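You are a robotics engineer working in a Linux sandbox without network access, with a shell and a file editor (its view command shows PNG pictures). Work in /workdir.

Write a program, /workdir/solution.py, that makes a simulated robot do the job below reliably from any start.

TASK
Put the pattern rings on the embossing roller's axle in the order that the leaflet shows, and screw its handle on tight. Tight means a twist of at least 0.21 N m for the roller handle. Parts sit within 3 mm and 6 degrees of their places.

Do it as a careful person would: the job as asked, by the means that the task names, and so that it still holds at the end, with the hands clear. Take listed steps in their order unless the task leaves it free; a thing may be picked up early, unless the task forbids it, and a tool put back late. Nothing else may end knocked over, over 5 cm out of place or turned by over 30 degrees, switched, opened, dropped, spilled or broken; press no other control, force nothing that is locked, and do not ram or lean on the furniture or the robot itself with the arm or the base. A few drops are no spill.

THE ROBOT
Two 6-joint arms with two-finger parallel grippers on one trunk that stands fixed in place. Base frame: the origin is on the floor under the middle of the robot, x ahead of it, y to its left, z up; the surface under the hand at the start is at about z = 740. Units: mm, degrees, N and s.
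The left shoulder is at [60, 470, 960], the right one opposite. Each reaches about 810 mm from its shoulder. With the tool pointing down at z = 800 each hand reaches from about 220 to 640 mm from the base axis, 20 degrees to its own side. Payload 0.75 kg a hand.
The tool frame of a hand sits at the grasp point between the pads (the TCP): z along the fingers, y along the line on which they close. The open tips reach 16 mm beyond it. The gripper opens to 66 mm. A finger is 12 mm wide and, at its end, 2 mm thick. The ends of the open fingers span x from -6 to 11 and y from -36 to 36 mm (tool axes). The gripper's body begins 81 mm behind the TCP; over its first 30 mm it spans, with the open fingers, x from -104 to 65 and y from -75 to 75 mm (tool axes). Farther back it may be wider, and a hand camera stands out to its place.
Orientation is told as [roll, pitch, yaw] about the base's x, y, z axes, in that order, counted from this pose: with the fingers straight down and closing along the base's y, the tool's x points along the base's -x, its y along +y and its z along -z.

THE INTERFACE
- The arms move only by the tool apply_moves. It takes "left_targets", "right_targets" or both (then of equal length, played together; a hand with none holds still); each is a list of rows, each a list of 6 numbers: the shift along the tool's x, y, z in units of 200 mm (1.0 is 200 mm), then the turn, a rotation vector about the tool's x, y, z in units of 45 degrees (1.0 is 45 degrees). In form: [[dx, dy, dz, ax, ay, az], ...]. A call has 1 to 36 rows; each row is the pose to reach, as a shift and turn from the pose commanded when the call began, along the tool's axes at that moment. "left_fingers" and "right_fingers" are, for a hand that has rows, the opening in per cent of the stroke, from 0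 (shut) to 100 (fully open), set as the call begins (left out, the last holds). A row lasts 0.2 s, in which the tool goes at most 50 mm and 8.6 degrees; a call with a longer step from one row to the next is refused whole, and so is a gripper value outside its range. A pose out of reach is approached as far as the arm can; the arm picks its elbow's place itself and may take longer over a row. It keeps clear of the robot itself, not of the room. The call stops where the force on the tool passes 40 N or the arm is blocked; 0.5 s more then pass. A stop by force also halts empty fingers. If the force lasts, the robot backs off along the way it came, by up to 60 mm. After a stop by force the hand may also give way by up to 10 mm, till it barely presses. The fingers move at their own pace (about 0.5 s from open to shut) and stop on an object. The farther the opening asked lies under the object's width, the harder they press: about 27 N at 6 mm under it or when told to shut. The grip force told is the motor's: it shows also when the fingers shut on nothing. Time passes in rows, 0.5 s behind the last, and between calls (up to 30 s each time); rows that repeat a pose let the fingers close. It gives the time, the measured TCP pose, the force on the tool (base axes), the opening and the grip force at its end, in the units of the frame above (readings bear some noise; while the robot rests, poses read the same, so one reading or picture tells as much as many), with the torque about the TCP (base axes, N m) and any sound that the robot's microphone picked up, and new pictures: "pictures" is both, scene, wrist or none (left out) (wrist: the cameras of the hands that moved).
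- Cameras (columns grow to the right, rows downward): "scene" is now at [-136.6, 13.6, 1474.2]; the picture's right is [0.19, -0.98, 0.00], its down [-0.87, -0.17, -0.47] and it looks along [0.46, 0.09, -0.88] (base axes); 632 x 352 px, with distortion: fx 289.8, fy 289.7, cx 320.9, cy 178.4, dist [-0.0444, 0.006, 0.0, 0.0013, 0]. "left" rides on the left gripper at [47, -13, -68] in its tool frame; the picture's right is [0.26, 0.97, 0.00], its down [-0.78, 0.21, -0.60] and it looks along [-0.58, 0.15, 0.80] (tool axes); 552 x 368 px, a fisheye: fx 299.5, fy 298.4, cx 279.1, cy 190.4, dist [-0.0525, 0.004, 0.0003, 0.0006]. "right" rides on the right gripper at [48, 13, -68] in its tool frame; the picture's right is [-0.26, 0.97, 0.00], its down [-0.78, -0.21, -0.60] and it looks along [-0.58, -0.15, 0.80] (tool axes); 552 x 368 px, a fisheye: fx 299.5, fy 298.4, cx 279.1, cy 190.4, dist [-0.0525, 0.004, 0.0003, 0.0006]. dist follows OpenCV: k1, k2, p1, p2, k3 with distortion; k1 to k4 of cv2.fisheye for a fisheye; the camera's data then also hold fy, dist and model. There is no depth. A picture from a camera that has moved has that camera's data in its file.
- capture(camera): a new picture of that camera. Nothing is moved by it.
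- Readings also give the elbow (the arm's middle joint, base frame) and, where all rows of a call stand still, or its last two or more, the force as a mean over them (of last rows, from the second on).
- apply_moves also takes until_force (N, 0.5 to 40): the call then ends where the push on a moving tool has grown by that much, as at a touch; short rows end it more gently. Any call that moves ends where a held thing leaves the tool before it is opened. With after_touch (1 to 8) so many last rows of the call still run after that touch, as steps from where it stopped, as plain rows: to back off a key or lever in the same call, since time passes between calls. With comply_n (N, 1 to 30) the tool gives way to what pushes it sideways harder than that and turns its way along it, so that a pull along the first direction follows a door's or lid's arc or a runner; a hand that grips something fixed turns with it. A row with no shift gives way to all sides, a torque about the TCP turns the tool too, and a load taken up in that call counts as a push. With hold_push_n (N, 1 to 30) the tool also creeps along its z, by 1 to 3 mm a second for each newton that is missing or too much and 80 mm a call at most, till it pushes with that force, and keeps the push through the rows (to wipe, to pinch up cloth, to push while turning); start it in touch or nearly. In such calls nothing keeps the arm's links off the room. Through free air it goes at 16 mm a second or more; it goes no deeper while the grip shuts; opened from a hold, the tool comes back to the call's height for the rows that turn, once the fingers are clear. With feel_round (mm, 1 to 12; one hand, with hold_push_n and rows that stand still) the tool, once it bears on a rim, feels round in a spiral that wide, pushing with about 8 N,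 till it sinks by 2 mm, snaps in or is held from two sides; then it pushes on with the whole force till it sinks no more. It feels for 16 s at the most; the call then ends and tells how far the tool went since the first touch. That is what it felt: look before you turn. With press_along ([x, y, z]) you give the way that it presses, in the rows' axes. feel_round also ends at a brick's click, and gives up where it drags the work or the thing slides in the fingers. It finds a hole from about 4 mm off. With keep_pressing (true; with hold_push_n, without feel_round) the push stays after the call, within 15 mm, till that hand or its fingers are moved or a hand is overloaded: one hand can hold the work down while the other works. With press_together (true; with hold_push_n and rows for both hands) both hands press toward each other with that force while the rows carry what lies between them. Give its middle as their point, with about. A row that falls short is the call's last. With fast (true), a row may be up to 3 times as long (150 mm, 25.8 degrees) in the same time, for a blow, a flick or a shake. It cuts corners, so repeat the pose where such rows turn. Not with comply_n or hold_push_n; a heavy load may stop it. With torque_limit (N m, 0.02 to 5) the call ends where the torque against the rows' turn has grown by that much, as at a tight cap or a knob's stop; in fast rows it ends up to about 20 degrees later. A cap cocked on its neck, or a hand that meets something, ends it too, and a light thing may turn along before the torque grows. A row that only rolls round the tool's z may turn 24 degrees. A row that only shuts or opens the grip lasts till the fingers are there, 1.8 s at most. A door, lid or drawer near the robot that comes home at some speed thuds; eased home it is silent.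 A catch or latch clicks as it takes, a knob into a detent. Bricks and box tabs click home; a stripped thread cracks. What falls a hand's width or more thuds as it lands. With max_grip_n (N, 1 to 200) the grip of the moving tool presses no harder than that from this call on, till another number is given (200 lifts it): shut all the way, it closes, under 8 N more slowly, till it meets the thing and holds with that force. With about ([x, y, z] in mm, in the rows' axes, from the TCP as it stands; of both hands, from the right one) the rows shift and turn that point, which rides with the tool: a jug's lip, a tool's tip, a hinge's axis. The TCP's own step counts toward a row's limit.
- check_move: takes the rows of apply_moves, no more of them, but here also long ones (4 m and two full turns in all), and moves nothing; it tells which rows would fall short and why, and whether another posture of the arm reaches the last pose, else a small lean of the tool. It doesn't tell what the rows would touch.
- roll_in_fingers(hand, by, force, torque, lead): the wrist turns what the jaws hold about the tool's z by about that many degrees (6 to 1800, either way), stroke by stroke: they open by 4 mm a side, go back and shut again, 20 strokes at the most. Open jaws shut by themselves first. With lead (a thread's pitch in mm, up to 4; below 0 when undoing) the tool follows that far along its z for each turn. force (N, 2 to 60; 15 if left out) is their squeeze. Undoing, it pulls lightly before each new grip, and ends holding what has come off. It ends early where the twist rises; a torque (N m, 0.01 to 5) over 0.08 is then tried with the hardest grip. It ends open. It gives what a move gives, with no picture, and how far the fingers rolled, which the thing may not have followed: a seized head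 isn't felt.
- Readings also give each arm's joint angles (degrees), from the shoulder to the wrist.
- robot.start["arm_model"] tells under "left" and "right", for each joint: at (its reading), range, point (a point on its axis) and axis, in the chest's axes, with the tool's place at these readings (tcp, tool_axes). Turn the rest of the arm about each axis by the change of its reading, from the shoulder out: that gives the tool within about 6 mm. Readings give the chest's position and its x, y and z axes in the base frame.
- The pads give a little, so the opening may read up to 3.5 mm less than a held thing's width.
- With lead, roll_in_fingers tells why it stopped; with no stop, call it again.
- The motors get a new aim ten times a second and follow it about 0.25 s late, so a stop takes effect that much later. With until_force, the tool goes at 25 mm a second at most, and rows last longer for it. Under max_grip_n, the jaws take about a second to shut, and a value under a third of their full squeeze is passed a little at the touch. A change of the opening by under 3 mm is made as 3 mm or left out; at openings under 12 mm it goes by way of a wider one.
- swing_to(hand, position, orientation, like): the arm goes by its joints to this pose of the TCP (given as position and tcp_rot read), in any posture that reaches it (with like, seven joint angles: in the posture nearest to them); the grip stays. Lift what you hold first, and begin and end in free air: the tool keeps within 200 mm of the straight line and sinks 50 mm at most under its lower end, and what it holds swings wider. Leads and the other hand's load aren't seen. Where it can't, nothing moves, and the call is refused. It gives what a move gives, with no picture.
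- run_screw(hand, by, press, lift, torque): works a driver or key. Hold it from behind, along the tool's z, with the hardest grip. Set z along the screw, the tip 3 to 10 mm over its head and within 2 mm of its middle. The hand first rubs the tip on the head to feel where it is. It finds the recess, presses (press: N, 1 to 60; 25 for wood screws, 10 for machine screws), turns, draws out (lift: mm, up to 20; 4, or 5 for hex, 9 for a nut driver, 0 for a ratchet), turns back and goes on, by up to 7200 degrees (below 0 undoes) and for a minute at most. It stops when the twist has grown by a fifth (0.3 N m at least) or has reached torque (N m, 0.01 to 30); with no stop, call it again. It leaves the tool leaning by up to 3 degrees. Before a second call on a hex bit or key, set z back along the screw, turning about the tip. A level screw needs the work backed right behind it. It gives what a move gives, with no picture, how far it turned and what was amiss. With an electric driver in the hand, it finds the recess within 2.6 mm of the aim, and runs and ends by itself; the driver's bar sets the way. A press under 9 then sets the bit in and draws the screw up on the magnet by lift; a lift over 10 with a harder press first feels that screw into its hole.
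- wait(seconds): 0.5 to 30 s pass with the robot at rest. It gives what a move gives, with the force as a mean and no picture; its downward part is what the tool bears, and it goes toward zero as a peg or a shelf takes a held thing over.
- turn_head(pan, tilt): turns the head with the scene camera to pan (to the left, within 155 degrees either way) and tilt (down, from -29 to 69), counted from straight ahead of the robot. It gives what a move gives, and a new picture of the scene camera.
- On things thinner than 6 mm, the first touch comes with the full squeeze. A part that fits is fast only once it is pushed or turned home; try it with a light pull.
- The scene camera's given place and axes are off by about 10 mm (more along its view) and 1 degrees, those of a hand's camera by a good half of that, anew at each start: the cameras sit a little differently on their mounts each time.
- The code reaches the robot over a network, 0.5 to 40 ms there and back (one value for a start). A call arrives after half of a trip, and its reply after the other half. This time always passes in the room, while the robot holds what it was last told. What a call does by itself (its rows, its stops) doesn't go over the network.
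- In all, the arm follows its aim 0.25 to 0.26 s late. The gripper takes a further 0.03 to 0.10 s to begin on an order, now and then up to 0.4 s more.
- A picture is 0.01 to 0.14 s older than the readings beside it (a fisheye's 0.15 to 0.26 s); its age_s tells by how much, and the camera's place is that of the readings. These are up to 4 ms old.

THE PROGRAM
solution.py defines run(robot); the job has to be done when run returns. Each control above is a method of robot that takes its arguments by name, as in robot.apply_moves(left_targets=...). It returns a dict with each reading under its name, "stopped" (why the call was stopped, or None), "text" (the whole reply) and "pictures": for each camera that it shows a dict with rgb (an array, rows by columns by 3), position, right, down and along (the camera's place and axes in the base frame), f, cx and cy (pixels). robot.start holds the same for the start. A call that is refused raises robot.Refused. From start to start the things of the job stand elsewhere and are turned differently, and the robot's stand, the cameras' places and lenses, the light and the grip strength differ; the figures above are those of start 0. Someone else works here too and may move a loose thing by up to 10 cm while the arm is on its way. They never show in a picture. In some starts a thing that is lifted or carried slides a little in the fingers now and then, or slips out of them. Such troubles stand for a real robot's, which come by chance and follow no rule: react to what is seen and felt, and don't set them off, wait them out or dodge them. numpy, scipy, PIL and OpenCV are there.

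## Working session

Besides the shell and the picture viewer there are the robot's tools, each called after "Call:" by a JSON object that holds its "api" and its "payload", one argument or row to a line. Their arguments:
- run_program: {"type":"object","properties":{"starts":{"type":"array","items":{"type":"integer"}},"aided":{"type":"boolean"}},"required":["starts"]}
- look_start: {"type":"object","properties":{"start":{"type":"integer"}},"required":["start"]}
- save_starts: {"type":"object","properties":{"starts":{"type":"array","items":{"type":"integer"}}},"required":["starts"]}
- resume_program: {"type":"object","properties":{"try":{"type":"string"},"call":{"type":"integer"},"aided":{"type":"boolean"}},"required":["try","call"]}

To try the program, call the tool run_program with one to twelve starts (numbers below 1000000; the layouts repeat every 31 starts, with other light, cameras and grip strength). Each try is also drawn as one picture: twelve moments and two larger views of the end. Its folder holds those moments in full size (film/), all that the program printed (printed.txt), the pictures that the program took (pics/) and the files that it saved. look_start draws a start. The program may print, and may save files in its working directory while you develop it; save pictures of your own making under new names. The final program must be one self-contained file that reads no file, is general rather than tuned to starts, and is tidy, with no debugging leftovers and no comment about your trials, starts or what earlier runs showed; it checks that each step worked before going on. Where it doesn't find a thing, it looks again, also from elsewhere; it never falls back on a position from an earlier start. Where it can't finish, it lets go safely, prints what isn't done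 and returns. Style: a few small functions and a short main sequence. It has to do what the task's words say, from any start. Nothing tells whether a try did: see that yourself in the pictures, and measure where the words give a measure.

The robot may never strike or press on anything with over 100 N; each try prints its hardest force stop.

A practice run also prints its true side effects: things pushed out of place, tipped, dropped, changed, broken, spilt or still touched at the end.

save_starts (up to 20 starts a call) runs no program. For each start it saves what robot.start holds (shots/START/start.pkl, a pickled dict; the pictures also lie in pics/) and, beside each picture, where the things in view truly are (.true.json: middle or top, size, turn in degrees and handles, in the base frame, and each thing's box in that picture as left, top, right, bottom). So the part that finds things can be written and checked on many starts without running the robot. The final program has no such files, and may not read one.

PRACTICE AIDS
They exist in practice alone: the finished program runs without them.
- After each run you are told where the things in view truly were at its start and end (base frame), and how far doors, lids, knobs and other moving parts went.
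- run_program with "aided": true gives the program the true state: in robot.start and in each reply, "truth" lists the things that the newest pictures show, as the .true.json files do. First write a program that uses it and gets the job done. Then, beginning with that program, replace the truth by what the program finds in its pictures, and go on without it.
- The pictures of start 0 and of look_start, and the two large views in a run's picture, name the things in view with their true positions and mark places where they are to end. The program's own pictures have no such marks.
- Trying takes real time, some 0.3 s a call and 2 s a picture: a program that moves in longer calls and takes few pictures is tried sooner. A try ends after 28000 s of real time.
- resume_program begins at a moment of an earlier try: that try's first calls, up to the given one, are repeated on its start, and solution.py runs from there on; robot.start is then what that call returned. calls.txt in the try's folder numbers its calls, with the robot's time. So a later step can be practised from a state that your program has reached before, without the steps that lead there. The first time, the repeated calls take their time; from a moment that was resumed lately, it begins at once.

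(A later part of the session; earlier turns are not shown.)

Call:
{"api": "run_program", "payload": {
  "starts": [126,98,75,76,77,78,79,80,81,82,83,84]
}}

```text
start 126: the program ran to its end; ended at 838 s after 454 calls; force stops 0; side effects: none; picture: runs/036_start126/film.png
truly, at the start (base frame, mm): guide ring middle [335.0, 230.0, 744.0], turned 3.0 degrees; spacer ring middle [454.0, 26.0, 745.0], turned -38.0 degrees; fluted ring middle [612.0, 33.0, 744.0], turned 95.0 degrees; ribbed ring middle [328.0, 71.0, 747.0], turned -81.0 degrees; beaded ring middle [587.0, 265.0, 745.0], turned -21.0 degrees; quilted ring middle [569.0, 164.0, 751.0], turned -80.0 degrees; beaded ring middle [594.0, -84.0, 745.0], turned 64.0 degrees; ribbed ring middle [496.0, 250.0, 747.0], turned 166.0 degrees; fluted ring middle [414.0, 147.0, 744.0], turned -162.0 degrees; spacer ring middle [463.0, -92.0, 745.0], turned -27.0 degrees; guide ring middle [701.0, -226.0, 744.0], turned 16.0 degrees; roller handle middle [377.0, -175.0, 754.0], turned -10.0 degrees; roller axle middle [540.0, 60.0, 845.0], turned -90.0 degrees
truly, at the end (base frame, mm): guide ring middle [539.0, 61.0, 806.0], turned 27.0 degrees; spacer ring middle [540.0, 60.0, 916.0], turned -23.0 degrees; fluted ring middle [540.0, 60.0, 906.0], turned 116.0 degrees; ribbed ring middle [540.0, 60.0, 894.0], turned -48.0 degrees; beaded ring middle [540.0, 60.0, 850.0], turned -57.0 degrees; quilted ring middle [540.0, 60.0, 866.0], turned -82.0 degrees; beaded ring middle [540.0, 60.0, 882.0], turned 93.0 degrees; ribbed ring middle [540.0, 60.0, 837.0], turned 176.0 degrees; fluted ring middle [540.0, 60.0, 825.0], turned -142.0 degrees; guide ring middle [540.0, 61.0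, 925.0], turned 61.0 degrees; roller handle middle [540.0, 60.0, 957.0], turned 85.0 degrees; sugar rose middle [392.0, 510.0, 781.0], turned -90.0 degrees; heart topper middle [444.0, 535.0, 796.0], turned -90.0 degrees; pink macaron box right front ear middle [366.0, -391.0, 741.0], turned to -0.0 degrees (shut 90.0, open 0.0); sugar rose middle [392.0, 560.0, 781.0], turned -90.0 degrees; pink macaron box right side middle [366.0, -493.0, 741.0], turned to -0.0 degrees (shut 90.0, open 0.0)
truly, parts that move: pink macaron box right front ear turns from 90 (shut) to 0 (open) degrees: -0 at the start, -0 to -0 on the way, -0 at the end; pink macaron box right side turns from 90 (shut) to 0 (open) degrees: -0 at the start, -0 to -0 on the way, -0 at the end; pink macaron box front wall turns from 90 (shut) to 0 (open) degrees: -0 at the start, -0 to -0 on the way, -0 at the end; pink macaron box wall top turns from 90 (shut) to 0 (open) degrees: -0 at the start, -0 to -0 on the way, -0 at the end; pink macaron box inner wall turns from 90 (shut) to 0 (open) degrees: 0 at the start, 0 to 0 on the way, 0 at the end; pink macaron box left front ear turns from 90 (shut) to 0 (open) degrees: -0 at the start, -0 to -0 on the way, -0 at the end
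[444] The rings are on the axle and the handle is tight.

start 98: the program ran to its end; ended at 814 s after 426 calls; force stops 0; side effects: none; picture: runs/036_start98/film.png
truly, at the start (base frame, mm): guide ring middle [257.0, 31.0, 744.0], turned -13.0 degrees; spacer ring middle [352.0, -57.0, 745.0], turned 150.0 degrees; fluted ring middle [522.0, -59.0, 744.0], turned -45.0 degrees; ribbed ring middle [423.0, -52.0, 747.0], turned -174.0 degrees; beaded ring middle [500.0, 252.0, 745.0], turned 32.0 degrees; quilted ring middle [497.0, 129.0, 751.0], turned 171.0 degrees; beaded ring middle [310.0, -237.0, 745.0], turned 147.0 degrees; ribbed ring middle [407.0, 236.0, 747.0], turned 39.0 degrees; fluted ring middle [425.0, -180.0, 744.0], turned -75.0 degrees; spacer ring middle [593.0, 314.0, 745.0], turned 177.0 degrees; guide ring middle [276.0, 203.0, 744.0], turned -118.0 degrees; roller handle middle [450.0, -270.0, 754.0], turned -60.0 degrees; roller axle middle [440.0, 60.0, 845.0], turned -90.0 degrees; pink macaron box inner wall middle [362.0, -338.0, 741.0], turned to 0.0 degrees (shut 90.0, open 0.0); pink macaron box wall top middle [362.0, -365.0, 741.0], turned to -0.0 degrees (shut 90.0, open 0.0); pink macaron box front wall middle [362.0, -393.0, 741.0], turned to -0.0 degrees (shut 90.0, open 0.0)
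truly, at the end (base frame, mm): guide ring middle [440.0, 60.0, 806.0], turned -57.0 degrees; fluted ring middle [441.0, 60.0, 825.0], turned -34.0 degrees; ribbed ring middle [441.0, 60.0, 837.0], turned -171.0 degrees; beaded ring middle [440.0, 60.0, 850.0], turned 14.0 degrees; quilted ring middle [441.0, 61.0, 866.0], turned 165.0 degrees; beaded ring middle [440.0, 60.0, 882.0], turned 177.0 degrees; ribbed ring middle [440.0, 60.0, 894.0], turned 29.0 degrees; fluted ring middle [440.0, 60.0, 906.0], turned -40.0 degrees; spacer ring middle [440.0, 60.0, 916.0], turned 145.0 degrees; guide ring middle [440.0, 60.0, 925.0], turned -142.0 degrees; roller handle middle [440.0, 60.0, 957.0], turned -142.0 degrees; heart topper middle [344.0, 535.0, 796.0], turned -90.0 degrees; sugar rose middle [292.0, 510.0, 781.0], turned -90.0 degrees; short pillar middle [396.0, 510.0, 796.0], turned -90.0 degrees; sugar rose middle [292.0, 560.0, 781.0], turned -90.0 degrees; long pillar middle [448.0, 510.0, 802.0], turned -90.0 degrees
truly, parts that move: pink macaron box inner wall turns from 90 (shut) to 0 (open) degrees: 0 at the start, 0 to 0 on the way, 0 at the end; pink macaron box wall top turns from 90 (shut) to 0 (open) degrees: -0 at the start, -0 to -0 on the way, -0 at the end; pink macaron box front wall turns from 90 (shut) to 0 (open) degrees: -0 at the start, -0 to -0 on the way, -0 at the end; pink macaron box right front ear turns from 90 (shut) to 0 (open) degrees: -0 at the start, -0 to -0 on the way, -0 at the end; pink macaron box left front ear turns from 90 (shut) to 0 (open) degrees: -0 at the start, -0 to -0 on the way, -0 at the end
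[416] The rings are on the axle and the handle is tight.

start 75: the program ran to its end; ended at 1099 s after 613 calls; force stops 0; side effects: none; picture: runs/036_start75/film.png
truly, at the start (base frame, mm): guide ring middle [359.0, 26.0, 744.0], turned 40.0 degrees; spacer ring middle [587.0, 172.0, 745.0], turned -173.0 degrees; fluted ring middle [520.0, -91.0, 744.0], turned 59.0 degrees; ribbed ring middle [430.0, -136.0, 747.0], turned 73.0 degrees; beaded ring middle [612.0, 104.0, 745.0], turned -89.0 degrees; quilted ring middle [444.0, 48.0, 751.0], turned -3.0 degrees; beaded ring middle [537.0, -176.0, 745.0], turned 8.0 degrees; ribbed ring middle [443.0, 263.0, 747.0], turned 72.0 degrees; fluted ring middle [386.0, 124.0, 744.0], turned 63.0 degrees; spacer ring middle [351.0, 229.0, 745.0], turned 35.0 degrees; guide ring middle [610.0, 3.0, 744.0], turned 166.0 degrees; roller handle middle [477.0, 188.0, 754.0], turned 169.0 degrees; roller axle middle [540.0, 60.0, 845.0], turned -90.0 degrees; pink macaron box inner wall middle [462.0, -338.0, 741.0], turned to 0.0 degrees (shut 90.0, open 0.0); pink macaron box right front ear middle [366.0, -391.0, 741.0], turned to -0.0 degrees (shut 90.0, open 0.0); pink macaron box wall top middle [462.0, -365.0, 741.0], turned to -0.0 degrees (shut 90.0, open 0.0)
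truly, at the end (base frame, mm): guide ring middle [540.0, 60.0, 806.0], turned 73.0 degrees; fluted ring middle [540.0, 60.0, 906.0], turned 50.0 degrees; ribbed ring middle [540.0, 60.0, 894.0], turned 89.0 degrees; beaded ring middle [540.0, 60.0, 850.0], turned -64.0 degrees; quilted ring middle [540.0, 60.0, 866.0], turned 1.0 degrees; beaded ring middle [540.0, 60.0, 882.0], turned 65.0 degrees; ribbed ring middle [540.0, 60.0, 837.0], turned 77.0 degrees; fluted ring middle [540.0, 60.0, 825.0], turned 90.0 degrees; spacer ring middle [540.0, 60.0, 916.0], turned 50.0 degrees; guide ring middle [540.0, 61.0, 925.0], turned -149.0 degrees; roller handle middle [540.0, 60.0, 957.0], turned 106.0 degrees; sugar rose middle [392.0, 510.0, 781.0], turned -90.0 degrees; heart topper middle [444.0, 535.0, 796.0], turned -90.0 degrees; pink macaron box right front ear middle [366.0, -391.0, 741.0], turned to -0.0 degrees (shut 90.0, open 0.0); sugar rose middle [392.0, 560.0, 781.0], turned -90.0 degrees; pink macaron box right side middle [366.0, -493.0, 741.0], turned to -0.0 degrees (shut 90.0, open 0.0)
truly, parts that move: pink macaron box inner wall turns from 90 (shut) to 0 (open) degrees: 0 at the start, 0 to 0 on the way, 0 at the end; pink macaron box right front ear turns from 90 (shut) to 0 (open) degrees: -0 at the start, -0 to -0 on the way, -0 at the end; pink macaron box wall top turns from 90 (shut) to 0 (open) degrees: -0 at the start, -0 to -0 on the way, -0 at the end; pink macaron box right side turns from 90 (shut) to 0 (open) degrees: -0 at the start, -0 to -0 on the way, -0 at the end; pink macaron box front wall turns from 90 (shut) to 0 (open) degrees: -0 at the start, -0 to -0 on the way, -0 at the end; pink macaron box left front ear turns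 from 90 (shut) to 0 (open) degrees: -0 at the start, -0 to -0 on the way, -0 at the end
[451] Trying again: the handle part does not go over the axle's tip
[603] The rings are on the axle and the handle is tight.

start 76: the program ran to its end; ended at 821 s after 451 calls; force stops 0; side effects: none; picture: runs/036_start76/film.png
truly, at the start (base frame, mm): guide ring middle [614.0, 312.0, 744.0], turned -30.0 degrees; spacer ring middle [352.0, -139.0, 745.0], turned -179.0 degrees; fluted ring middle [463.0, 205.0, 744.0], turned 154.0 degrees; ribbed ring middle [465.0, 118.0, 747.0], turned -70.0 degrees; beaded ring middle [361.0, 346.0, 745.0], turned 106.0 degrees; quilted ring middle [635.0, 43.0, 751.0], turned -169.0 degrees; beaded ring middle [547.0, -213.0, 745.0], turned -37.0 degrees; ribbed ring middle [347.0, 47.0, 747.0], turned 120.0 degrees; fluted ring middle [382.0, -47.0, 744.0], turned -134.0 degrees; spacer ring middle [605.0, 388.0, 745.0], turned 111.0 degrees; guide ring middle [485.0, -108.0, 744.0], turned 2.0 degrees; roller handle middle [655.0, -156.0, 754.0], turned 65.0 degrees; roller axle middle [540.0, 110.0, 845.0], turned -90.0 degrees; pink macaron box inner wall middle [462.0, -288.0, 741.0], turned to 0.0 degrees (shut 90.0, open 0.0); pink macaron box wall top middle [462.0, -315.0, 741.0], turned to -0.0 degrees (shut 90.0, open 0.0); pink macaron box right front ear middle [367.0, -341.0, 741.0], turned to -0.0 degrees (shut 90.0, open 0.0)
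truly, at the end (base frame, mm): guide ring middle [540.0, 110.0, 806.0], turned -49.0 degrees; fluted ring middle [540.0, 110.0, 906.0], turned 168.0 degrees; ribbed ring middle [541.0, 110.0, 837.0], turned -88.0 degrees; beaded ring middle [540.0, 110.0, 850.0], turned 110.0 degrees; quilted ring middle [540.0, 110.0, 866.0], turned -163.0 degrees; beaded ring middle [540.0, 110.0, 882.0], turned 8.0 degrees; ribbed ring middle [540.0, 110.0, 894.0], turned 157.0 degrees; fluted ring middle [540.0, 110.0, 825.0], turned -114.0 degrees; spacer ring middle [540.0, 110.0, 916.0], turned 81.0 degrees; guide ring middle [540.0, 110.0, 925.0], turned 0.0 degrees; roller handle middle [540.0, 110.0, 957.0], turned 114.0 degrees; pink macaron box right side middle [366.0, -443.0, 741.0], turned to -0.0 degrees (shut 90.0, open 0.0); pink macaron box right front ear middle [367.0, -341.0, 741.0], turned to -0.0 degrees (shut 90.0, open 0.0); sugar rose middle [392.0, 560.0, 781.0], turned -90.0 degrees; heart topper middle [444.0, 585.0, 796.0], turned -90.0 degrees; pink macaron box right back ear middle [367.0, -543.0, 741.0], turned to 0.0 degrees (shut 90.0, open 0.0)
truly, parts that move: pink macaron box inner wall turns from 90 (shut) to 0 (open) degrees: 0 at the start, 0 to 0 on the way, 0 at the end; pink macaron box wall top turns from 90 (shut) to 0 (open) degrees: -0 at the start, -0 to -0 on the way, -0 at the end; pink macaron box right front ear turns from 90 (shut) to 0 (open) degrees: -0 at the start, -0 to -0 on the way, -0 at the end; pink macaron box right side turns from 90 (shut) to 0 (open) degrees: -0 at the start, -0 to -0 on the way, -0 at the end; pink macaron box right back ear turns from 90 (shut) to 0 (open) degrees: 0 at the start, 0 to 0 on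 the way, 0 at the end; pink macaron box front wall turns from 90 (shut) to 0 (open) degrees: -0 at the start, -0 to -0 on the way, -0 at the end; pink macaron box left front ear turns from 90 (shut) to 0 (open) degrees: -0 at the start, -0 to -0 on the way, -0 at the end
[441] The rings are on the axle and the handle is tight.

start 77: the program ran to its end; ended at 773 s after 415 calls; force stops 0; side effects: none; picture: runs/036_start77/film.png
truly, at the start (base frame, mm): guide ring middle [493.0, 220.0, 744.0], turned -96.0 degrees; spacer ring middle [263.0, 167.0, 745.0], turned -91.0 degrees; fluted ring middle [398.0, 167.0, 744.0], turned -43.0 degrees; ribbed ring middle [533.0, -238.0, 747.0], turned -17.0 degrees; beaded ring middle [403.0, 272.0, 745.0], turned -120.0 degrees; quilted ring middle [501.0, -75.0, 751.0], turned 42.0 degrees; beaded ring middle [378.0, -153.0, 745.0], turned 21.0 degrees; ribbed ring middle [267.0, 60.0, 747.0], turned 106.0 degrees; fluted ring middle [514.0, 25.0, 744.0], turned 20.0 degrees; spacer ring middle [374.0, -30.0, 745.0], turned -32.0 degrees; guide ring middle [292.0, -113.0, 744.0], turned 152.0 degrees; roller handle middle [458.0, -219.0, 754.0], turned -39.0 degrees; roller axle middle [440.0, 60.0, 845.0], turned -90.0 degrees; leaflet middle [695.0, 66.0, 873.0], turned -89.0 degrees; pink macaron box inner wall middle [362.0, -338.0, 741.0], turned to 0.0 degrees (shut 90.0, open 0.0); pink macaron box wall top middle [362.0, -365.0, 741.0], turned to -0.0 degrees (shut 90.0, open 0.0)
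truly, at the end (base frame, mm): guide ring middle [440.0, 60.0, 925.0], turned -98.0 degrees; spacer ring middle [440.0, 60.0, 916.0], turned -144.0 degrees; fluted ring middle [440.0, 60.0, 825.0], turned -32.0 degrees; ribbed ring middle [440.0, 60.0, 894.0], turned 28.0 degrees; beaded ring middle [440.0, 60.0, 882.0], turned -125.0 degrees; quilted ring middle [440.0, 60.0, 866.0], turned 33.0 degrees; beaded ring middle [439.0, 60.0, 850.0], turned 33.0 degrees; ribbed ring middle [440.0, 60.0, 837.0], turned 148.0 degrees; fluted ring middle [440.0, 60.0, 906.0], turned -6.0 degrees; guide ring middle [439.0, 60.0, 806.0], turned 174.0 degrees; roller handle middle [440.0, 60.0, 957.0], turned -169.0 degrees; heart topper middle [344.0, 535.0, 796.0], turned -90.0 degrees; sugar rose middle [292.0, 510.0, 781.0], turned -90.0 degrees; short pillar middle [396.0, 510.0, 796.0], turned -90.0 degrees; sugar rose middle [292.0, 560.0, 781.0], turned -90.0 degrees; long pillar middle [448.0, 510.0, 802.0], turned -90.0 degrees
truly, parts that move: pink macaron box inner wall turns from 90 (shut) to 0 (open) degrees: 0 at the start, 0 to 0 on the way, 0 at the end; pink macaron box wall top turns from 90 (shut) to 0 (open) degrees: -0 at the start, -0 to -0 on the way, -0 at the end; pink macaron box right front ear turns from 90 (shut) to 0 (open) degrees: -0 at the start, -0 to -0 on the way, -0 at the end; pink macaron box front wall turns from 90 (shut) to 0 (open) degrees: -0 at the start, -0 to -0 on the way, -0 at the end; pink macaron box left front ear turns from 90 (shut) to 0 (open) degrees: -0 at the start, -0 to -0 on the way, -0 at the end
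[405] The rings are on the axle and the handle is tight.

start 78: the program ran to its end; ended at 836 s after 450 calls; force stops 0; side effects: none; picture: runs/036_start78/film.png
truly, at the start (base frame, mm): guide ring middle [390.0, 153.0, 744.0], turned 45.0 degrees; spacer ring middle [610.0, -303.0, 745.0], turned 101.0 degrees; fluted ring middle [536.0, -185.0, 744.0], turned 104.0 degrees; ribbed ring middle [295.0, -256.0, 747.0], turned 141.0 degrees; beaded ring middle [533.0, 159.0, 745.0], turned 179.0 degrees; quilted ring middle [499.0, 44.0, 751.0], turned -178.0 degrees; beaded ring middle [403.0, -269.0, 745.0], turned -161.0 degrees; ribbed ring middle [546.0, -105.0, 747.0], turned 160.0 degrees; fluted ring middle [413.0, -168.0, 744.0], turned -55.0 degrees; spacer ring middle [344.0, 46.0, 745.0], turned -37.0 degrees; guide ring middle [502.0, -292.0, 744.0], turned 47.0 degrees; roller handle middle [382.0, -23.0, 754.0], turned -38.0 degrees; roller axle middle [490.0, -40.0, 845.0], turned -90.0 degrees; pink macaron box inner wall middle [412.0, -438.0, 741.0], turned to 0.0 degrees (shut 90.0, open 0.0); pink macaron box wall top middle [412.0, -465.0, 741.0], turned to -0.0 degrees (shut 90.0, open 0.0); pink macaron box right front ear middle [316.0, -491.0, 741.0], turned to -0.0 degrees (shut 90.0, open 0.0)
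truly, at the end (base frame, mm): guide ring middle [490.0, -40.0, 806.0], turned 60.0 degrees; fluted ring middle [490.0, -39.0, 906.0], turned 115.0 degrees; ribbed ring middle [490.0, -40.0, 894.0], turned 162.0 degrees; beaded ring middle [490.0, -39.0, 850.0], turned 179.0 degrees; quilted ring middle [490.0, -39.0, 866.0], turned -166.0 degrees; beaded ring middle [490.0, -40.0, 882.0], turned -129.0 degrees; ribbed ring middle [490.0, -40.0, 837.0], turned 146.0 degrees; fluted ring middle [490.0, -40.0, 825.0], turned -34.0 degrees; guide ring middle [489.0, -40.0, 925.0], turned 89.0 degrees; roller handle middle [490.0, -40.0, 957.0], turned 163.0 degrees; heart topper middle [394.0, 435.0, 796.0], turned -90.0 degrees; sugar rose middle [342.0, 410.0, 781.0], turned -90.0 degrees; sugar rose middle [342.0, 460.0, 781.0], turned -90.0 degrees; sugar rose middle [342.0, 510.0, 781.0], turned -90.0 degrees; short pillar middle [446.0, 410.0, 796.0], turned -90.0 degrees; short pillar middle [446.0, 460.0, 796.0], turned -90.0 degrees
truly, parts that move: pink macaron box inner wall turns from 90 (shut) to 0 (open) degrees: 0 at the start, 0 to 0 on the way, 0 at the end; pink macaron box wall top turns from 90 (shut) to 0 (open) degrees: -0 at the start, -0 to -0 on the way, -0 at the end; pink macaron box right front ear turns from 90 (shut) to 0 (open) degrees: -0 at the start, -0 to -0 on the way, -0 at the end; pink macaron box front wall turns from 90 (shut) to 0 (open) degrees: -0 at the start, -0 to -0 on the way, -0 at the end; pink macaron box left front ear turns from 90 (shut) to 0 (open) degrees: -0 at the start, -0 to -0 on the way, -0 at the end
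[440] The rings are on the axle and the handle is tight.

start 79: the program ran to its end; ended at 798 s after 439 calls; force stops 0; side effects: none; picture: runs/036_start79/film.png
truly, at the start (base frame, mm): guide ring middle [494.0, 117.0, 744.0], turned 67.0 degrees; spacer ring middle [499.0, -192.0, 745.0], turned -159.0 degrees; fluted ring middle [420.0, -104.0, 744.0], turned -166.0 degrees; ribbed ring middle [400.0, 13.0, 747.0], turned 167.0 degrees; beaded ring middle [323.0, 38.0, 745.0], turned 103.0 degrees; quilted ring middle [579.0, -136.0, 751.0], turned -73.0 degrees; beaded ring middle [569.0, -399.0, 745.0], turned 59.0 degrees; ribbed ring middle [350.0, 124.0, 747.0], turned 140.0 degrees; fluted ring middle [434.0, -299.0, 744.0], turned 10.0 degrees; spacer ring middle [336.0, -114.0, 745.0], turned 170.0 degrees; guide ring middle [333.0, -332.0, 744.0], turned 97.0 degrees; roller handle middle [551.0, -41.0, 754.0], turned 135.0 degrees; roller axle middle [490.0, -90.0, 845.0], turned -90.0 degrees; pink macaron box inner wall middle [412.0, -488.0, 741.0], turned to 0.0 degrees (shut 90.0, open 0.0); sugar rose middle [342.0, 360.0, 781.0], turned -90.0 degrees; heart topper middle [394.0, 385.0, 796.0], turned -90.0 degrees
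truly, at the end (base frame, mm): guide ring middle [490.0, -90.0, 806.0], turned 69.0 degrees; spacer ring middle [490.0, -90.0, 816.0], turned -130.0 degrees; fluted ring middle [490.0, -90.0, 825.0], turned -151.0 degrees; ribbed ring middle [490.0, -90.0, 837.0], turned 162.0 degrees; beaded ring middle [490.0, -90.0, 850.0], turned 81.0 degrees; quilted ring middle [490.0, -90.0, 866.0], turned -105.0 degrees; beaded ring middle [490.0, -90.0, 882.0], turned 112.0 degrees; ribbed ring middle [490.0, -90.0, 894.0], turned 116.0 degrees; fluted ring middle [490.0, -90.0, 906.0], turned 46.0 degrees; guide ring middle [490.0, -90.0, 925.0], turned 89.0 degrees; roller handle middle [490.0, -90.0, 957.0], turned -151.0 degrees; heart topper middle [394.0, 385.0, 796.0], turned -90.0 degrees; sugar rose middle [342.0, 410.0, 781.0], turned -90.0 degrees; sugar rose middle [342.0, 360.0, 781.0], turned -90.0 degrees; sugar rose middle [342.0, 460.0, 781.0], turned -90.0 degrees; sugar rose middle [342.0, 510.0, 781.0], turned -90.0 degrees
truly, parts that move: pink macaron box inner wall turns from 90 (shut) to 0 (open) degrees: 0 at the start, 0 to 0 on the way, 0 at the end; pink macaron box right front ear turns from 90 (shut) to 0 (open) degrees: -0 at the start, -0 to -0 on the way, -0 at the end; pink macaron box wall top turns from 90 (shut) to 0 (open) degrees: -0 at the start, -0 to -0 on the way, -0 at the end; pink macaron box front wall turns from 90 (shut) to 0 (open) degrees: -0 at the start, -0 to -0 on the way, -0 at the end; pink macaron box left front ear turns from 90 (shut) to 0 (open) degrees: -0 at the start, -0 to -0 on the way, -0 at the end
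[429] The rings are on the axle and the handle is tight.

start 80: the program ran to its end; ended at 846 s after 432 calls; force stops 0; side effects: none; picture: runs/036_start80/film.png
truly, at the start (base frame, mm): guide ring middle [533.0, 40.0, 744.0], turned -35.0 degrees; spacer ring middle [621.0, -215.0, 745.0], turned -8.0 degrees; fluted ring middle [449.0, 168.0, 744.0], turned 52.0 degrees; ribbed ring middle [285.0, -210.0, 747.0], turned -94.0 degrees; beaded ring middle [537.0, 217.0, 745.0], turned -121.0 degrees; quilted ring middle [342.0, 171.0, 751.0], turned -103.0 degrees; beaded ring middle [300.0, -121.0, 745.0], turned -25.0 degrees; ribbed ring middle [357.0, 253.0, 747.0], turned -127.0 degrees; fluted ring middle [441.0, -26.0, 744.0], turned -23.0 degrees; spacer ring middle [406.0, 329.0, 745.0], turned 18.0 degrees; guide ring middle [320.0, -2.0, 744.0], turned 152.0 degrees; roller handle middle [371.0, -106.0, 754.0], turned 103.0 degrees; roller axle middle [440.0, 60.0, 845.0], turned -90.0 degrees; pink macaron box inner wall middle [362.0, -338.0, 741.0], turned to 0.0 degrees (shut 90.0, open 0.0); pink macaron box wall top middle [362.0, -365.0, 741.0], turned to -0.0 degrees (shut 90.0, open 0.0); pink macaron box front wall middle [362.0, -393.0, 741.0], turned to -0.0 degrees (shut 90.0, open 0.0)
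truly, at the end (base frame, mm): guide ring middle [440.0, 60.0, 925.0], turned 15.0 degrees; fluted ring middle [441.0, 60.0, 906.0], turned 58.0 degrees; ribbed ring middle [441.0, 60.0, 894.0], turned -122.0 degrees; beaded ring middle [440.0, 60.0, 882.0], turned -143.0 degrees; quilted ring middle [440.0, 60.0, 866.0], turned -118.0 degrees; beaded ring middle [440.0, 60.0, 850.0], turned -7.0 degrees; ribbed ring middle [440.0, 60.0, 837.0], turned -120.0 degrees; fluted ring middle [440.0, 60.0, 825.0], turned -30.0 degrees; spacer ring middle [441.0, 60.0, 916.0], turned 9.0 degrees; guide ring middle [440.0, 60.0, 806.0], turned 179.0 degrees; roller handle middle [440.0, 60.0, 957.0], turned 178.0 degrees; heart topper middle [344.0, 535.0, 796.0], turned -90.0 degrees; sugar rose middle [292.0, 510.0, 781.0], turned -90.0 degrees; short pillar middle [396.0, 510.0, 796.0], turned -90.0 degrees; sugar rose middle [292.0, 560.0, 781.0], turned -90.0 degrees; long pillar middle [448.0, 510.0, 802.0], turned -90.0 degrees
truly, parts that move: pink macaron box inner wall turns from 90 (shut) to 0 (open) degrees: 0 at the start, 0 to 0 on the way, 0 at the end; pink macaron box wall top turns from 90 (shut) to 0 (open) degrees: -0 at the start, -0 to -0 on the way, -0 at the end; pink macaron box front wall turns from 90 (shut) to 0 (open) degrees: -0 at the start, -0 to -0 on the way, -0 at the end; pink macaron box right front ear turns from 90 (shut) to 0 (open) degrees: -0 at the start, -0 to -0 on the way, -0 at the end; pink macaron box left front ear turns from 90 (shut) to 0 (open) degrees: -0 at the start, -0 to -0 on the way, -0 at the end
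[422] The rings are on the axle and the handle is tight.

start 81: the program ran to its end; ended at 971 s after 481 calls; force stops 0; side effects: none; picture: runs/036_start81/film.png
truly, at the start (base frame, mm): guide ring middle [626.0, 119.0, 744.0], turned -79.0 degrees; spacer ring middle [515.0, -176.0, 745.0], turned -19.0 degrees; fluted ring middle [464.0, 9.0, 744.0], turned 112.0 degrees; ribbed ring middle [333.0, 34.0, 747.0], turned -135.0 degrees; beaded ring middle [632.0, 36.0, 745.0], turned -26.0 degrees; quilted ring middle [577.0, 240.0, 751.0], turned 3.0 degrees; beaded ring middle [503.0, -313.0, 745.0], turned -133.0 degrees; ribbed ring middle [478.0, 247.0, 747.0], turned -170.0 degrees; fluted ring middle [630.0, -97.0, 744.0], turned -130.0 degrees; spacer ring middle [404.0, 151.0, 745.0], turned 32.0 degrees; guide ring middle [423.0, -177.0, 744.0], turned 177.0 degrees; roller handle middle [411.0, -79.0, 754.0], turned 88.0 degrees; roller axle middle [540.0, 10.0, 845.0], turned -90.0 degrees; pink macaron box inner wall middle [462.0, -388.0, 741.0], turned to 0.0 degrees (shut 90.0, open 0.0); pink macaron box right front ear middle [366.0, -441.0, 741.0], turned to -0.0 degrees (shut 90.0, open 0.0); pink macaron box wall top middle [462.0, -415.0, 741.0], turned to -0.0 degrees (shut 90.0, open 0.0)
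truly, at the end (base frame, mm): guide ring middle [541.0, 10.0, 806.0], turned -103.0 degrees; fluted ring middle [540.0, 10.0, 825.0], turned 115.0 degrees; ribbed ring middle [541.0, 10.0, 894.0], turned -123.0 degrees; beaded ring middle [540.0, 10.0, 850.0], turned -23.0 degrees; quilted ring middle [540.0, 10.0, 866.0], turned -1.0 degrees; beaded ring middle [541.0, 10.0, 882.0], turned -121.0 degrees; ribbed ring middle [540.0, 10.0, 837.0], turned -168.0 degrees; fluted ring middle [541.0, 10.0, 906.0], turned -153.0 degrees; spacer ring middle [540.0, 10.0, 916.0], turned 24.0 degrees; guide ring middle [540.0, 10.0, 925.0], turned -175.0 degrees; roller handle middle [540.0, 10.0, 957.0], turned -162.0 degrees; sugar rose middle [392.0, 460.0, 781.0], turned -90.0 degrees; heart topper middle [444.0, 485.0, 796.0], turned -90.0 degrees; sugar rose middle [392.0, 510.0, 781.0], turned -90.0 degrees; sugar rose middle [392.0, 560.0, 781.0], turned -90.0 degrees; pink macaron box right front ear middle [366.0, -441.0, 741.0], turned to -0.0 degrees (shut 90.0, open 0.0)
truly, parts that move: pink macaron box inner wall turns from 90 (shut) to 0 (open) degrees: 0 at the start, 0 to 0 on the way, 0 at the end; pink macaron box right front ear turns from 90 (shut) to 0 (open) degrees: -0 at the start, -0 to -0 on the way, -0 at the end; pink macaron box wall top turns from 90 (shut) to 0 (open) degrees: -0 at the start, -0 to -0 on the way, -0 at the end; pink macaron box right side turns from 90 (shut) to 0 (open) degrees: -0 at the start, -0 to -0 on the way, -0 at the end; pink macaron box left front ear turns from 90 (shut) to 0 (open) degrees: -0 at the start, -0 to -0 on the way, -0 at the end; pink macaron box front wall turns from 90 (shut) to 0 (open)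 degrees: -0 at the start, -0 to -0 on the way, -0 at the end
[77] Trying again: the black part is not where it was
[471] The rings are on the axle and the handle is tight.

start 82: the program ran to its end; ended at 847 s after 475 calls; force stops 0; side effects: none; picture: runs/036_start82/film.png
truly, at the start (base frame, mm): guide ring middle [382.0, 168.0, 744.0], turned -45.0 degrees; spacer ring middle [569.0, -58.0, 745.0], turned 26.0 degrees; fluted ring middle [566.0, 223.0, 744.0], turned 6.0 degrees; ribbed ring middle [366.0, 13.0, 747.0], turned 38.0 degrees; beaded ring middle [474.0, 141.0, 745.0], turned 127.0 degrees; quilted ring middle [611.0, 17.0, 751.0], turned 97.0 degrees; beaded ring middle [417.0, -159.0, 745.0], turned 68.0 degrees; ribbed ring middle [369.0, 308.0, 747.0], turned -169.0 degrees; fluted ring middle [576.0, -245.0, 744.0], turned -106.0 degrees; spacer ring middle [652.0, 191.0, 745.0], turned 37.0 degrees; guide ring middle [520.0, -143.0, 744.0], turned 29.0 degrees; roller handle middle [495.0, -57.0, 754.0], turned 8.0 degrees; roller axle middle [540.0, 60.0, 845.0], turned -90.0 degrees; pink macaron box inner wall middle [462.0, -338.0, 741.0], turned to 0.0 degrees (shut 90.0, open 0.0); pink macaron box right front ear middle [367.0, -391.0, 741.0], turned to -0.0 degrees (shut 90.0, open 0.0)
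truly, at the end (base frame, mm): guide ring middle [540.0, 60.0, 806.0], turned -35.0 degrees; spacer ring middle [540.0, 60.0, 916.0], turned -16.0 degrees; fluted ring middle [539.0, 60.0, 825.0], turned -3.0 degrees; ribbed ring middle [540.0, 60.0, 837.0], turned 56.0 degrees; beaded ring middle [540.0, 60.0, 850.0], turned 144.0 degrees; quilted ring middle [540.0, 60.0, 866.0], turned 107.0 degrees; beaded ring middle [540.0, 60.0, 882.0], turned 92.0 degrees; ribbed ring middle [540.0, 60.0, 894.0], turned -163.0 degrees; fluted ring middle [540.0, 60.0, 906.0], turned -63.0 degrees; guide ring middle [540.0, 60.0, 925.0], turned 61.0 degrees; roller handle middle [540.0, 60.0, 957.0], turned 119.0 degrees; sugar rose middle [392.0, 510.0, 781.0], turned -90.0 degrees; heart topper middle [444.0, 535.0, 796.0], turned -90.0 degrees; pink macaron box right front ear middle [367.0, -391.0, 741.0], turned to -0.0 degrees (shut 90.0, open 0.0); sugar rose middle [392.0, 560.0, 781.0], turned -90.0 degrees; pink macaron box right side middle [367.0, -493.0, 741.0], turned to -0.0 degrees (shut 90.0, open 0.0)
truly, parts that move: pink macaron box inner wall turns from 90 (shut) to 0 (open) degrees: 0 at the start, 0 to 0 on the way, 0 at the end; pink macaron box right front ear turns from 90 (shut) to 0 (open) degrees: -0 at the start, -0 to -0 on the way, -0 at the end; pink macaron box right side turns from 90 (shut) to 0 (open) degrees: -0 at the start, -0 to -0 on the way, -0 at the end; pink macaron box front wall turns from 90 (shut) to 0 (open) degrees: -0 at the start, -0 to -0 on the way, -0 at the end; pink macaron box wall top turns from 90 (shut) to 0 (open) degrees: -0 at the start, -0 to -0 on the way, -0 at the end; pink macaron box left front ear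 turns from 90 (shut) to 0 (open) degrees: -0 at the start, -0 to -0 on the way, -0 at the end
[465] The rings are on the axle and the handle is tight.

start 83: the program ran to its end; ended at 824 s after 465 calls; force stops 0; side effects: none; picture: runs/036_start83/film.png
truly, at the start (base frame, mm): guide ring middle [471.0, 86.0, 744.0], turned 137.0 degrees; spacer ring middle [502.0, -216.0, 745.0], turned -79.0 degrees; fluted ring middle [538.0, 234.0, 744.0], turned -23.0 degrees; ribbed ring middle [433.0, -106.0, 747.0], turned 69.0 degrees; beaded ring middle [286.0, 193.0, 745.0], turned -161.0 degrees; quilted ring middle [409.0, 172.0, 751.0], turned 2.0 degrees; beaded ring middle [366.0, -273.0, 745.0], turned 106.0 degrees; ribbed ring middle [370.0, 245.0, 747.0], turned 34.0 degrees; fluted ring middle [351.0, -189.0, 744.0], turned 0.0 degrees; spacer ring middle [313.0, 60.0, 745.0], turned -40.0 degrees; guide ring middle [520.0, -91.0, 744.0], turned 23.0 degrees; roller handle middle [389.0, 75.0, 754.0], turned -123.0 degrees; roller axle middle [440.0, 10.0, 845.0], turned -90.0 degrees; pink macaron box inner wall middle [362.0, -388.0, 741.0], turned to 0.0 degrees (shut 90.0, open 0.0); pink macaron box wall top middle [362.0, -415.0, 741.0], turned to -0.0 degrees (shut 90.0, open 0.0); pink macaron box front wall middle [362.0, -442.0, 741.0], turned to -0.0 degrees (shut 90.0, open 0.0)
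truly, at the end (base frame, mm): guide ring middle [440.0, 11.0, 925.0], turned -174.0 degrees; spacer ring middle [440.0, 10.0, 916.0], turned -41.0 degrees; fluted ring middle [440.0, 10.0, 906.0], turned -30.0 degrees; ribbed ring middle [440.0, 10.0, 837.0], turned 94.0 degrees; beaded ring middle [440.0, 10.0, 850.0], turned 178.0 degrees; quilted ring middle [440.0, 11.0, 866.0], turned 9.0 degrees; beaded ring middle [440.0, 11.0, 882.0], turned 143.0 degrees; ribbed ring middle [440.0, 11.0, 894.0], turned 37.0 degrees; fluted ring middle [440.0, 10.0, 825.0], turned 26.0 degrees; guide ring middle [440.0, 10.0, 806.0], turned 35.0 degrees; roller handle middle [440.0, 10.0, 957.0], turned 75.0 degrees; heart topper middle [344.0, 485.0, 796.0], turned -90.0 degrees; sugar rose middle [292.0, 460.0, 781.0], turned -90.0 degrees; short pillar middle [396.0, 460.0, 796.0], turned -90.0 degrees; sugar rose middle [292.0, 510.0, 781.0], turned -90.0 degrees; short pillar middle [396.0, 510.0, 796.0], turned -90.0 degrees
truly, parts that move: pink macaron box inner wall turns from 90 (shut) to 0 (open) degrees: 0 at the start, 0 to 0 on the way, 0 at the end; pink macaron box wall top turns from 90 (shut) to 0 (open) degrees: -0 at the start, -0 to -0 on the way, -0 at the end; pink macaron box front wall turns from 90 (shut) to 0 (open) degrees: -0 at the start, -0 to -0 on the way, -0 at the end; pink macaron box right front ear turns from 90 (shut) to 0 (open) degrees: -0 at the start, -0 to -0 on the way, -0 at the end; pink macaron box left front ear turns from 90 (shut) to 0 (open) degrees: -0 at the start, -0 to -0 on the way, -0 at the end
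[455] The rings are on the axle and the handle is tight.

start 84: the program ran to its end; ended at 819 s after 441 calls; force stops 0; side effects: none; picture: runs/036_start84/film.png
truly, at the start (base frame, mm): guide ring middle [306.0, 275.0, 744.0], turned -82.0 degrees; spacer ring middle [520.0, -48.0, 745.0], turned 173.0 degrees; fluted ring middle [382.0, -38.0, 744.0], turned -92.0 degrees; ribbed ring middle [408.0, -135.0, 747.0], turned -79.0 degrees; beaded ring middle [387.0, 170.0, 745.0], turned -1.0 degrees; quilted ring middle [522.0, 202.0, 751.0], turned -82.0 degrees; beaded ring middle [594.0, -248.0, 745.0], turned 75.0 degrees; ribbed ring middle [479.0, 305.0, 747.0], turned 88.0 degrees; fluted ring middle [336.0, 38.0, 744.0], turned -18.0 degrees; spacer ring middle [504.0, 83.0, 745.0], turned -123.0 degrees; guide ring middle [265.0, -44.0, 744.0], turned 176.0 degrees; roller handle middle [315.0, -223.0, 754.0], turned -107.0 degrees; roller axle middle [440.0, 60.0, 845.0], turned -90.0 degrees; pink macaron box inner wall middle [362.0, -338.0, 741.0], turned to 0.0 degrees (shut 90.0, open 0.0); pink macaron box wall top middle [362.0, -365.0, 741.0], turned to -0.0 degrees (shut 90.0, open 0.0); pink macaron box front wall middle [362.0, -393.0, 741.0], turned to -0.0 degrees (shut 90.0, open 0.0)
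truly, at the end (base frame, mm): guide ring middle [440.0, 60.0, 925.0], turned -64.0 degrees; spacer ring middle [440.0, 60.0, 816.0], turned -179.0 degrees; fluted ring middle [440.0, 60.0, 906.0], turned -102.0 degrees; ribbed ring middle [440.0, 60.0, 837.0], turned -67.0 degrees; beaded ring middle [440.0, 61.0, 850.0], turned 13.0 degrees; quilted ring middle [440.0, 60.0, 866.0], turned -81.0 degrees; beaded ring middle [440.0, 60.0, 882.0], turned 105.0 degrees; ribbed ring middle [440.0, 60.0, 894.0], turned 81.0 degrees; fluted ring middle [440.0, 60.0, 825.0], turned -16.0 degrees; spacer ring middle [440.0, 60.0, 916.0], turned -51.0 degrees; guide ring middle [440.0, 60.0, 806.0], turned -136.0 degrees; roller handle middle [440.0, 60.0, 957.0], turned -146.0 degrees; heart topper middle [344.0, 535.0, 796.0], turned -90.0 degrees; sugar rose middle [292.0, 510.0, 781.0], turned -90.0 degrees; short pillar middle [396.0, 510.0, 796.0], turned -90.0 degrees; long pillar middle [448.0, 510.0, 802.0], turned -90.0 degrees
truly, parts that move: pink macaron box inner wall turns from 90 (shut) to 0 (open) degrees: 0 at the start, 0 to 0 on the way, 0 at the end; pink macaron box wall top turns from 90 (shut) to 0 (open) degrees: -0 at the start, -0 to -0 on the way, -0 at the end; pink macaron box front wall turns from 90 (shut) to 0 (open) degrees: -0 at the start, -0 to -0 on the way, -0 at the end; pink macaron box right front ear turns from 90 (shut) to 0 (open) degrees: -0 at the start, -0 to -0 on the way, -0 at the end; pink macaron box left front ear turns from 90 (shut) to 0 (open) degrees: -0 at the start, -0 to -0 on the way, -0 at the end
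[431] The rings are on the axle and the handle is tight.
```

```bash
cd /workdir; ls; wc -l src/*.py; cat build.sh; awk 'length>120 {print FILENAME": "FNR": "length}' src/*.py
```

```text
an1.py
an2.py
an3.py
an4.py
an5.py
an6.py
an7.py
an8.py
build.sh
data.py
dv.py
e1.py
e10.py
e11.py
e12.py
e13.py
e14.py
e15.py
e16.py
e17.py
e18.py
e19.py
e2.py
e20.py
e21.py
e22.py
e3.py
e4.py
e5.py
e6.py
e7.py
e8.py
e9.py
ed.py
fe.py
fe2.py
fe3.py
fe4.py
fe5.py
kin.py
lg.py
lib0.py
ln.py
mkstate.py
p1.py
p10.py
p2.py
p3.py
p4.py
p5.py
p6.py
p7.py
p8.py
p9.py
pics
plot.py
runs
shots
show.py
sol.py
solution.py
spy.py
src
src_old1
src_old2
st.py
start0
t1.py
t10.py
t11.py
t12.py
t13.py
t14.py
t15.py
t16.py
t17.py
t18.py
t19.py
t2.py
t20.py
t21.py
t22.py
t23.py
t24.py
t25.py
t26.py
t27.py
t28.py
t29.py
t3.py
t30.py
t31.py
t32.py
t33.py
t34.py
t35.py
t36.py
t37.py
t38.py
t39.py
t4.py
t40.py
t41.py
t42.py
t43.py
t44.py
t45.py
t46.py
t47.py
t48.py
t49.py
t5.py
t6.py
t7.py
t8.py
t9.py
v
vis0.py
vis1.py
vn.py
   80 src/a_geom.py
  173 src/b_arm.py
  152 src/c_vision.py
  165 src/d_find.py
  101 src/e_world.py
  160 src/f_bench.py
  103 src/g_grips.py
  167 src/h_rings.py
   81 src/i_handle.py
   45 src/y_main.py
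 1227 total
#!/bin/bash
# usage: build.sh [dev file]  -> solution.py
cd /workdir; { for f in src/[a-y]_*.py; do cat $f; echo; echo; done; [ -n "$1" ] && cat "$@"; } | python3 -c "import sys; print(sys.stdin.read().rstrip())" > ${OUT:-solution.py}
src/f_bench.py: 33: 121
src/f_bench.py: 146: 122
src/f_bench.py: 158: 126
```

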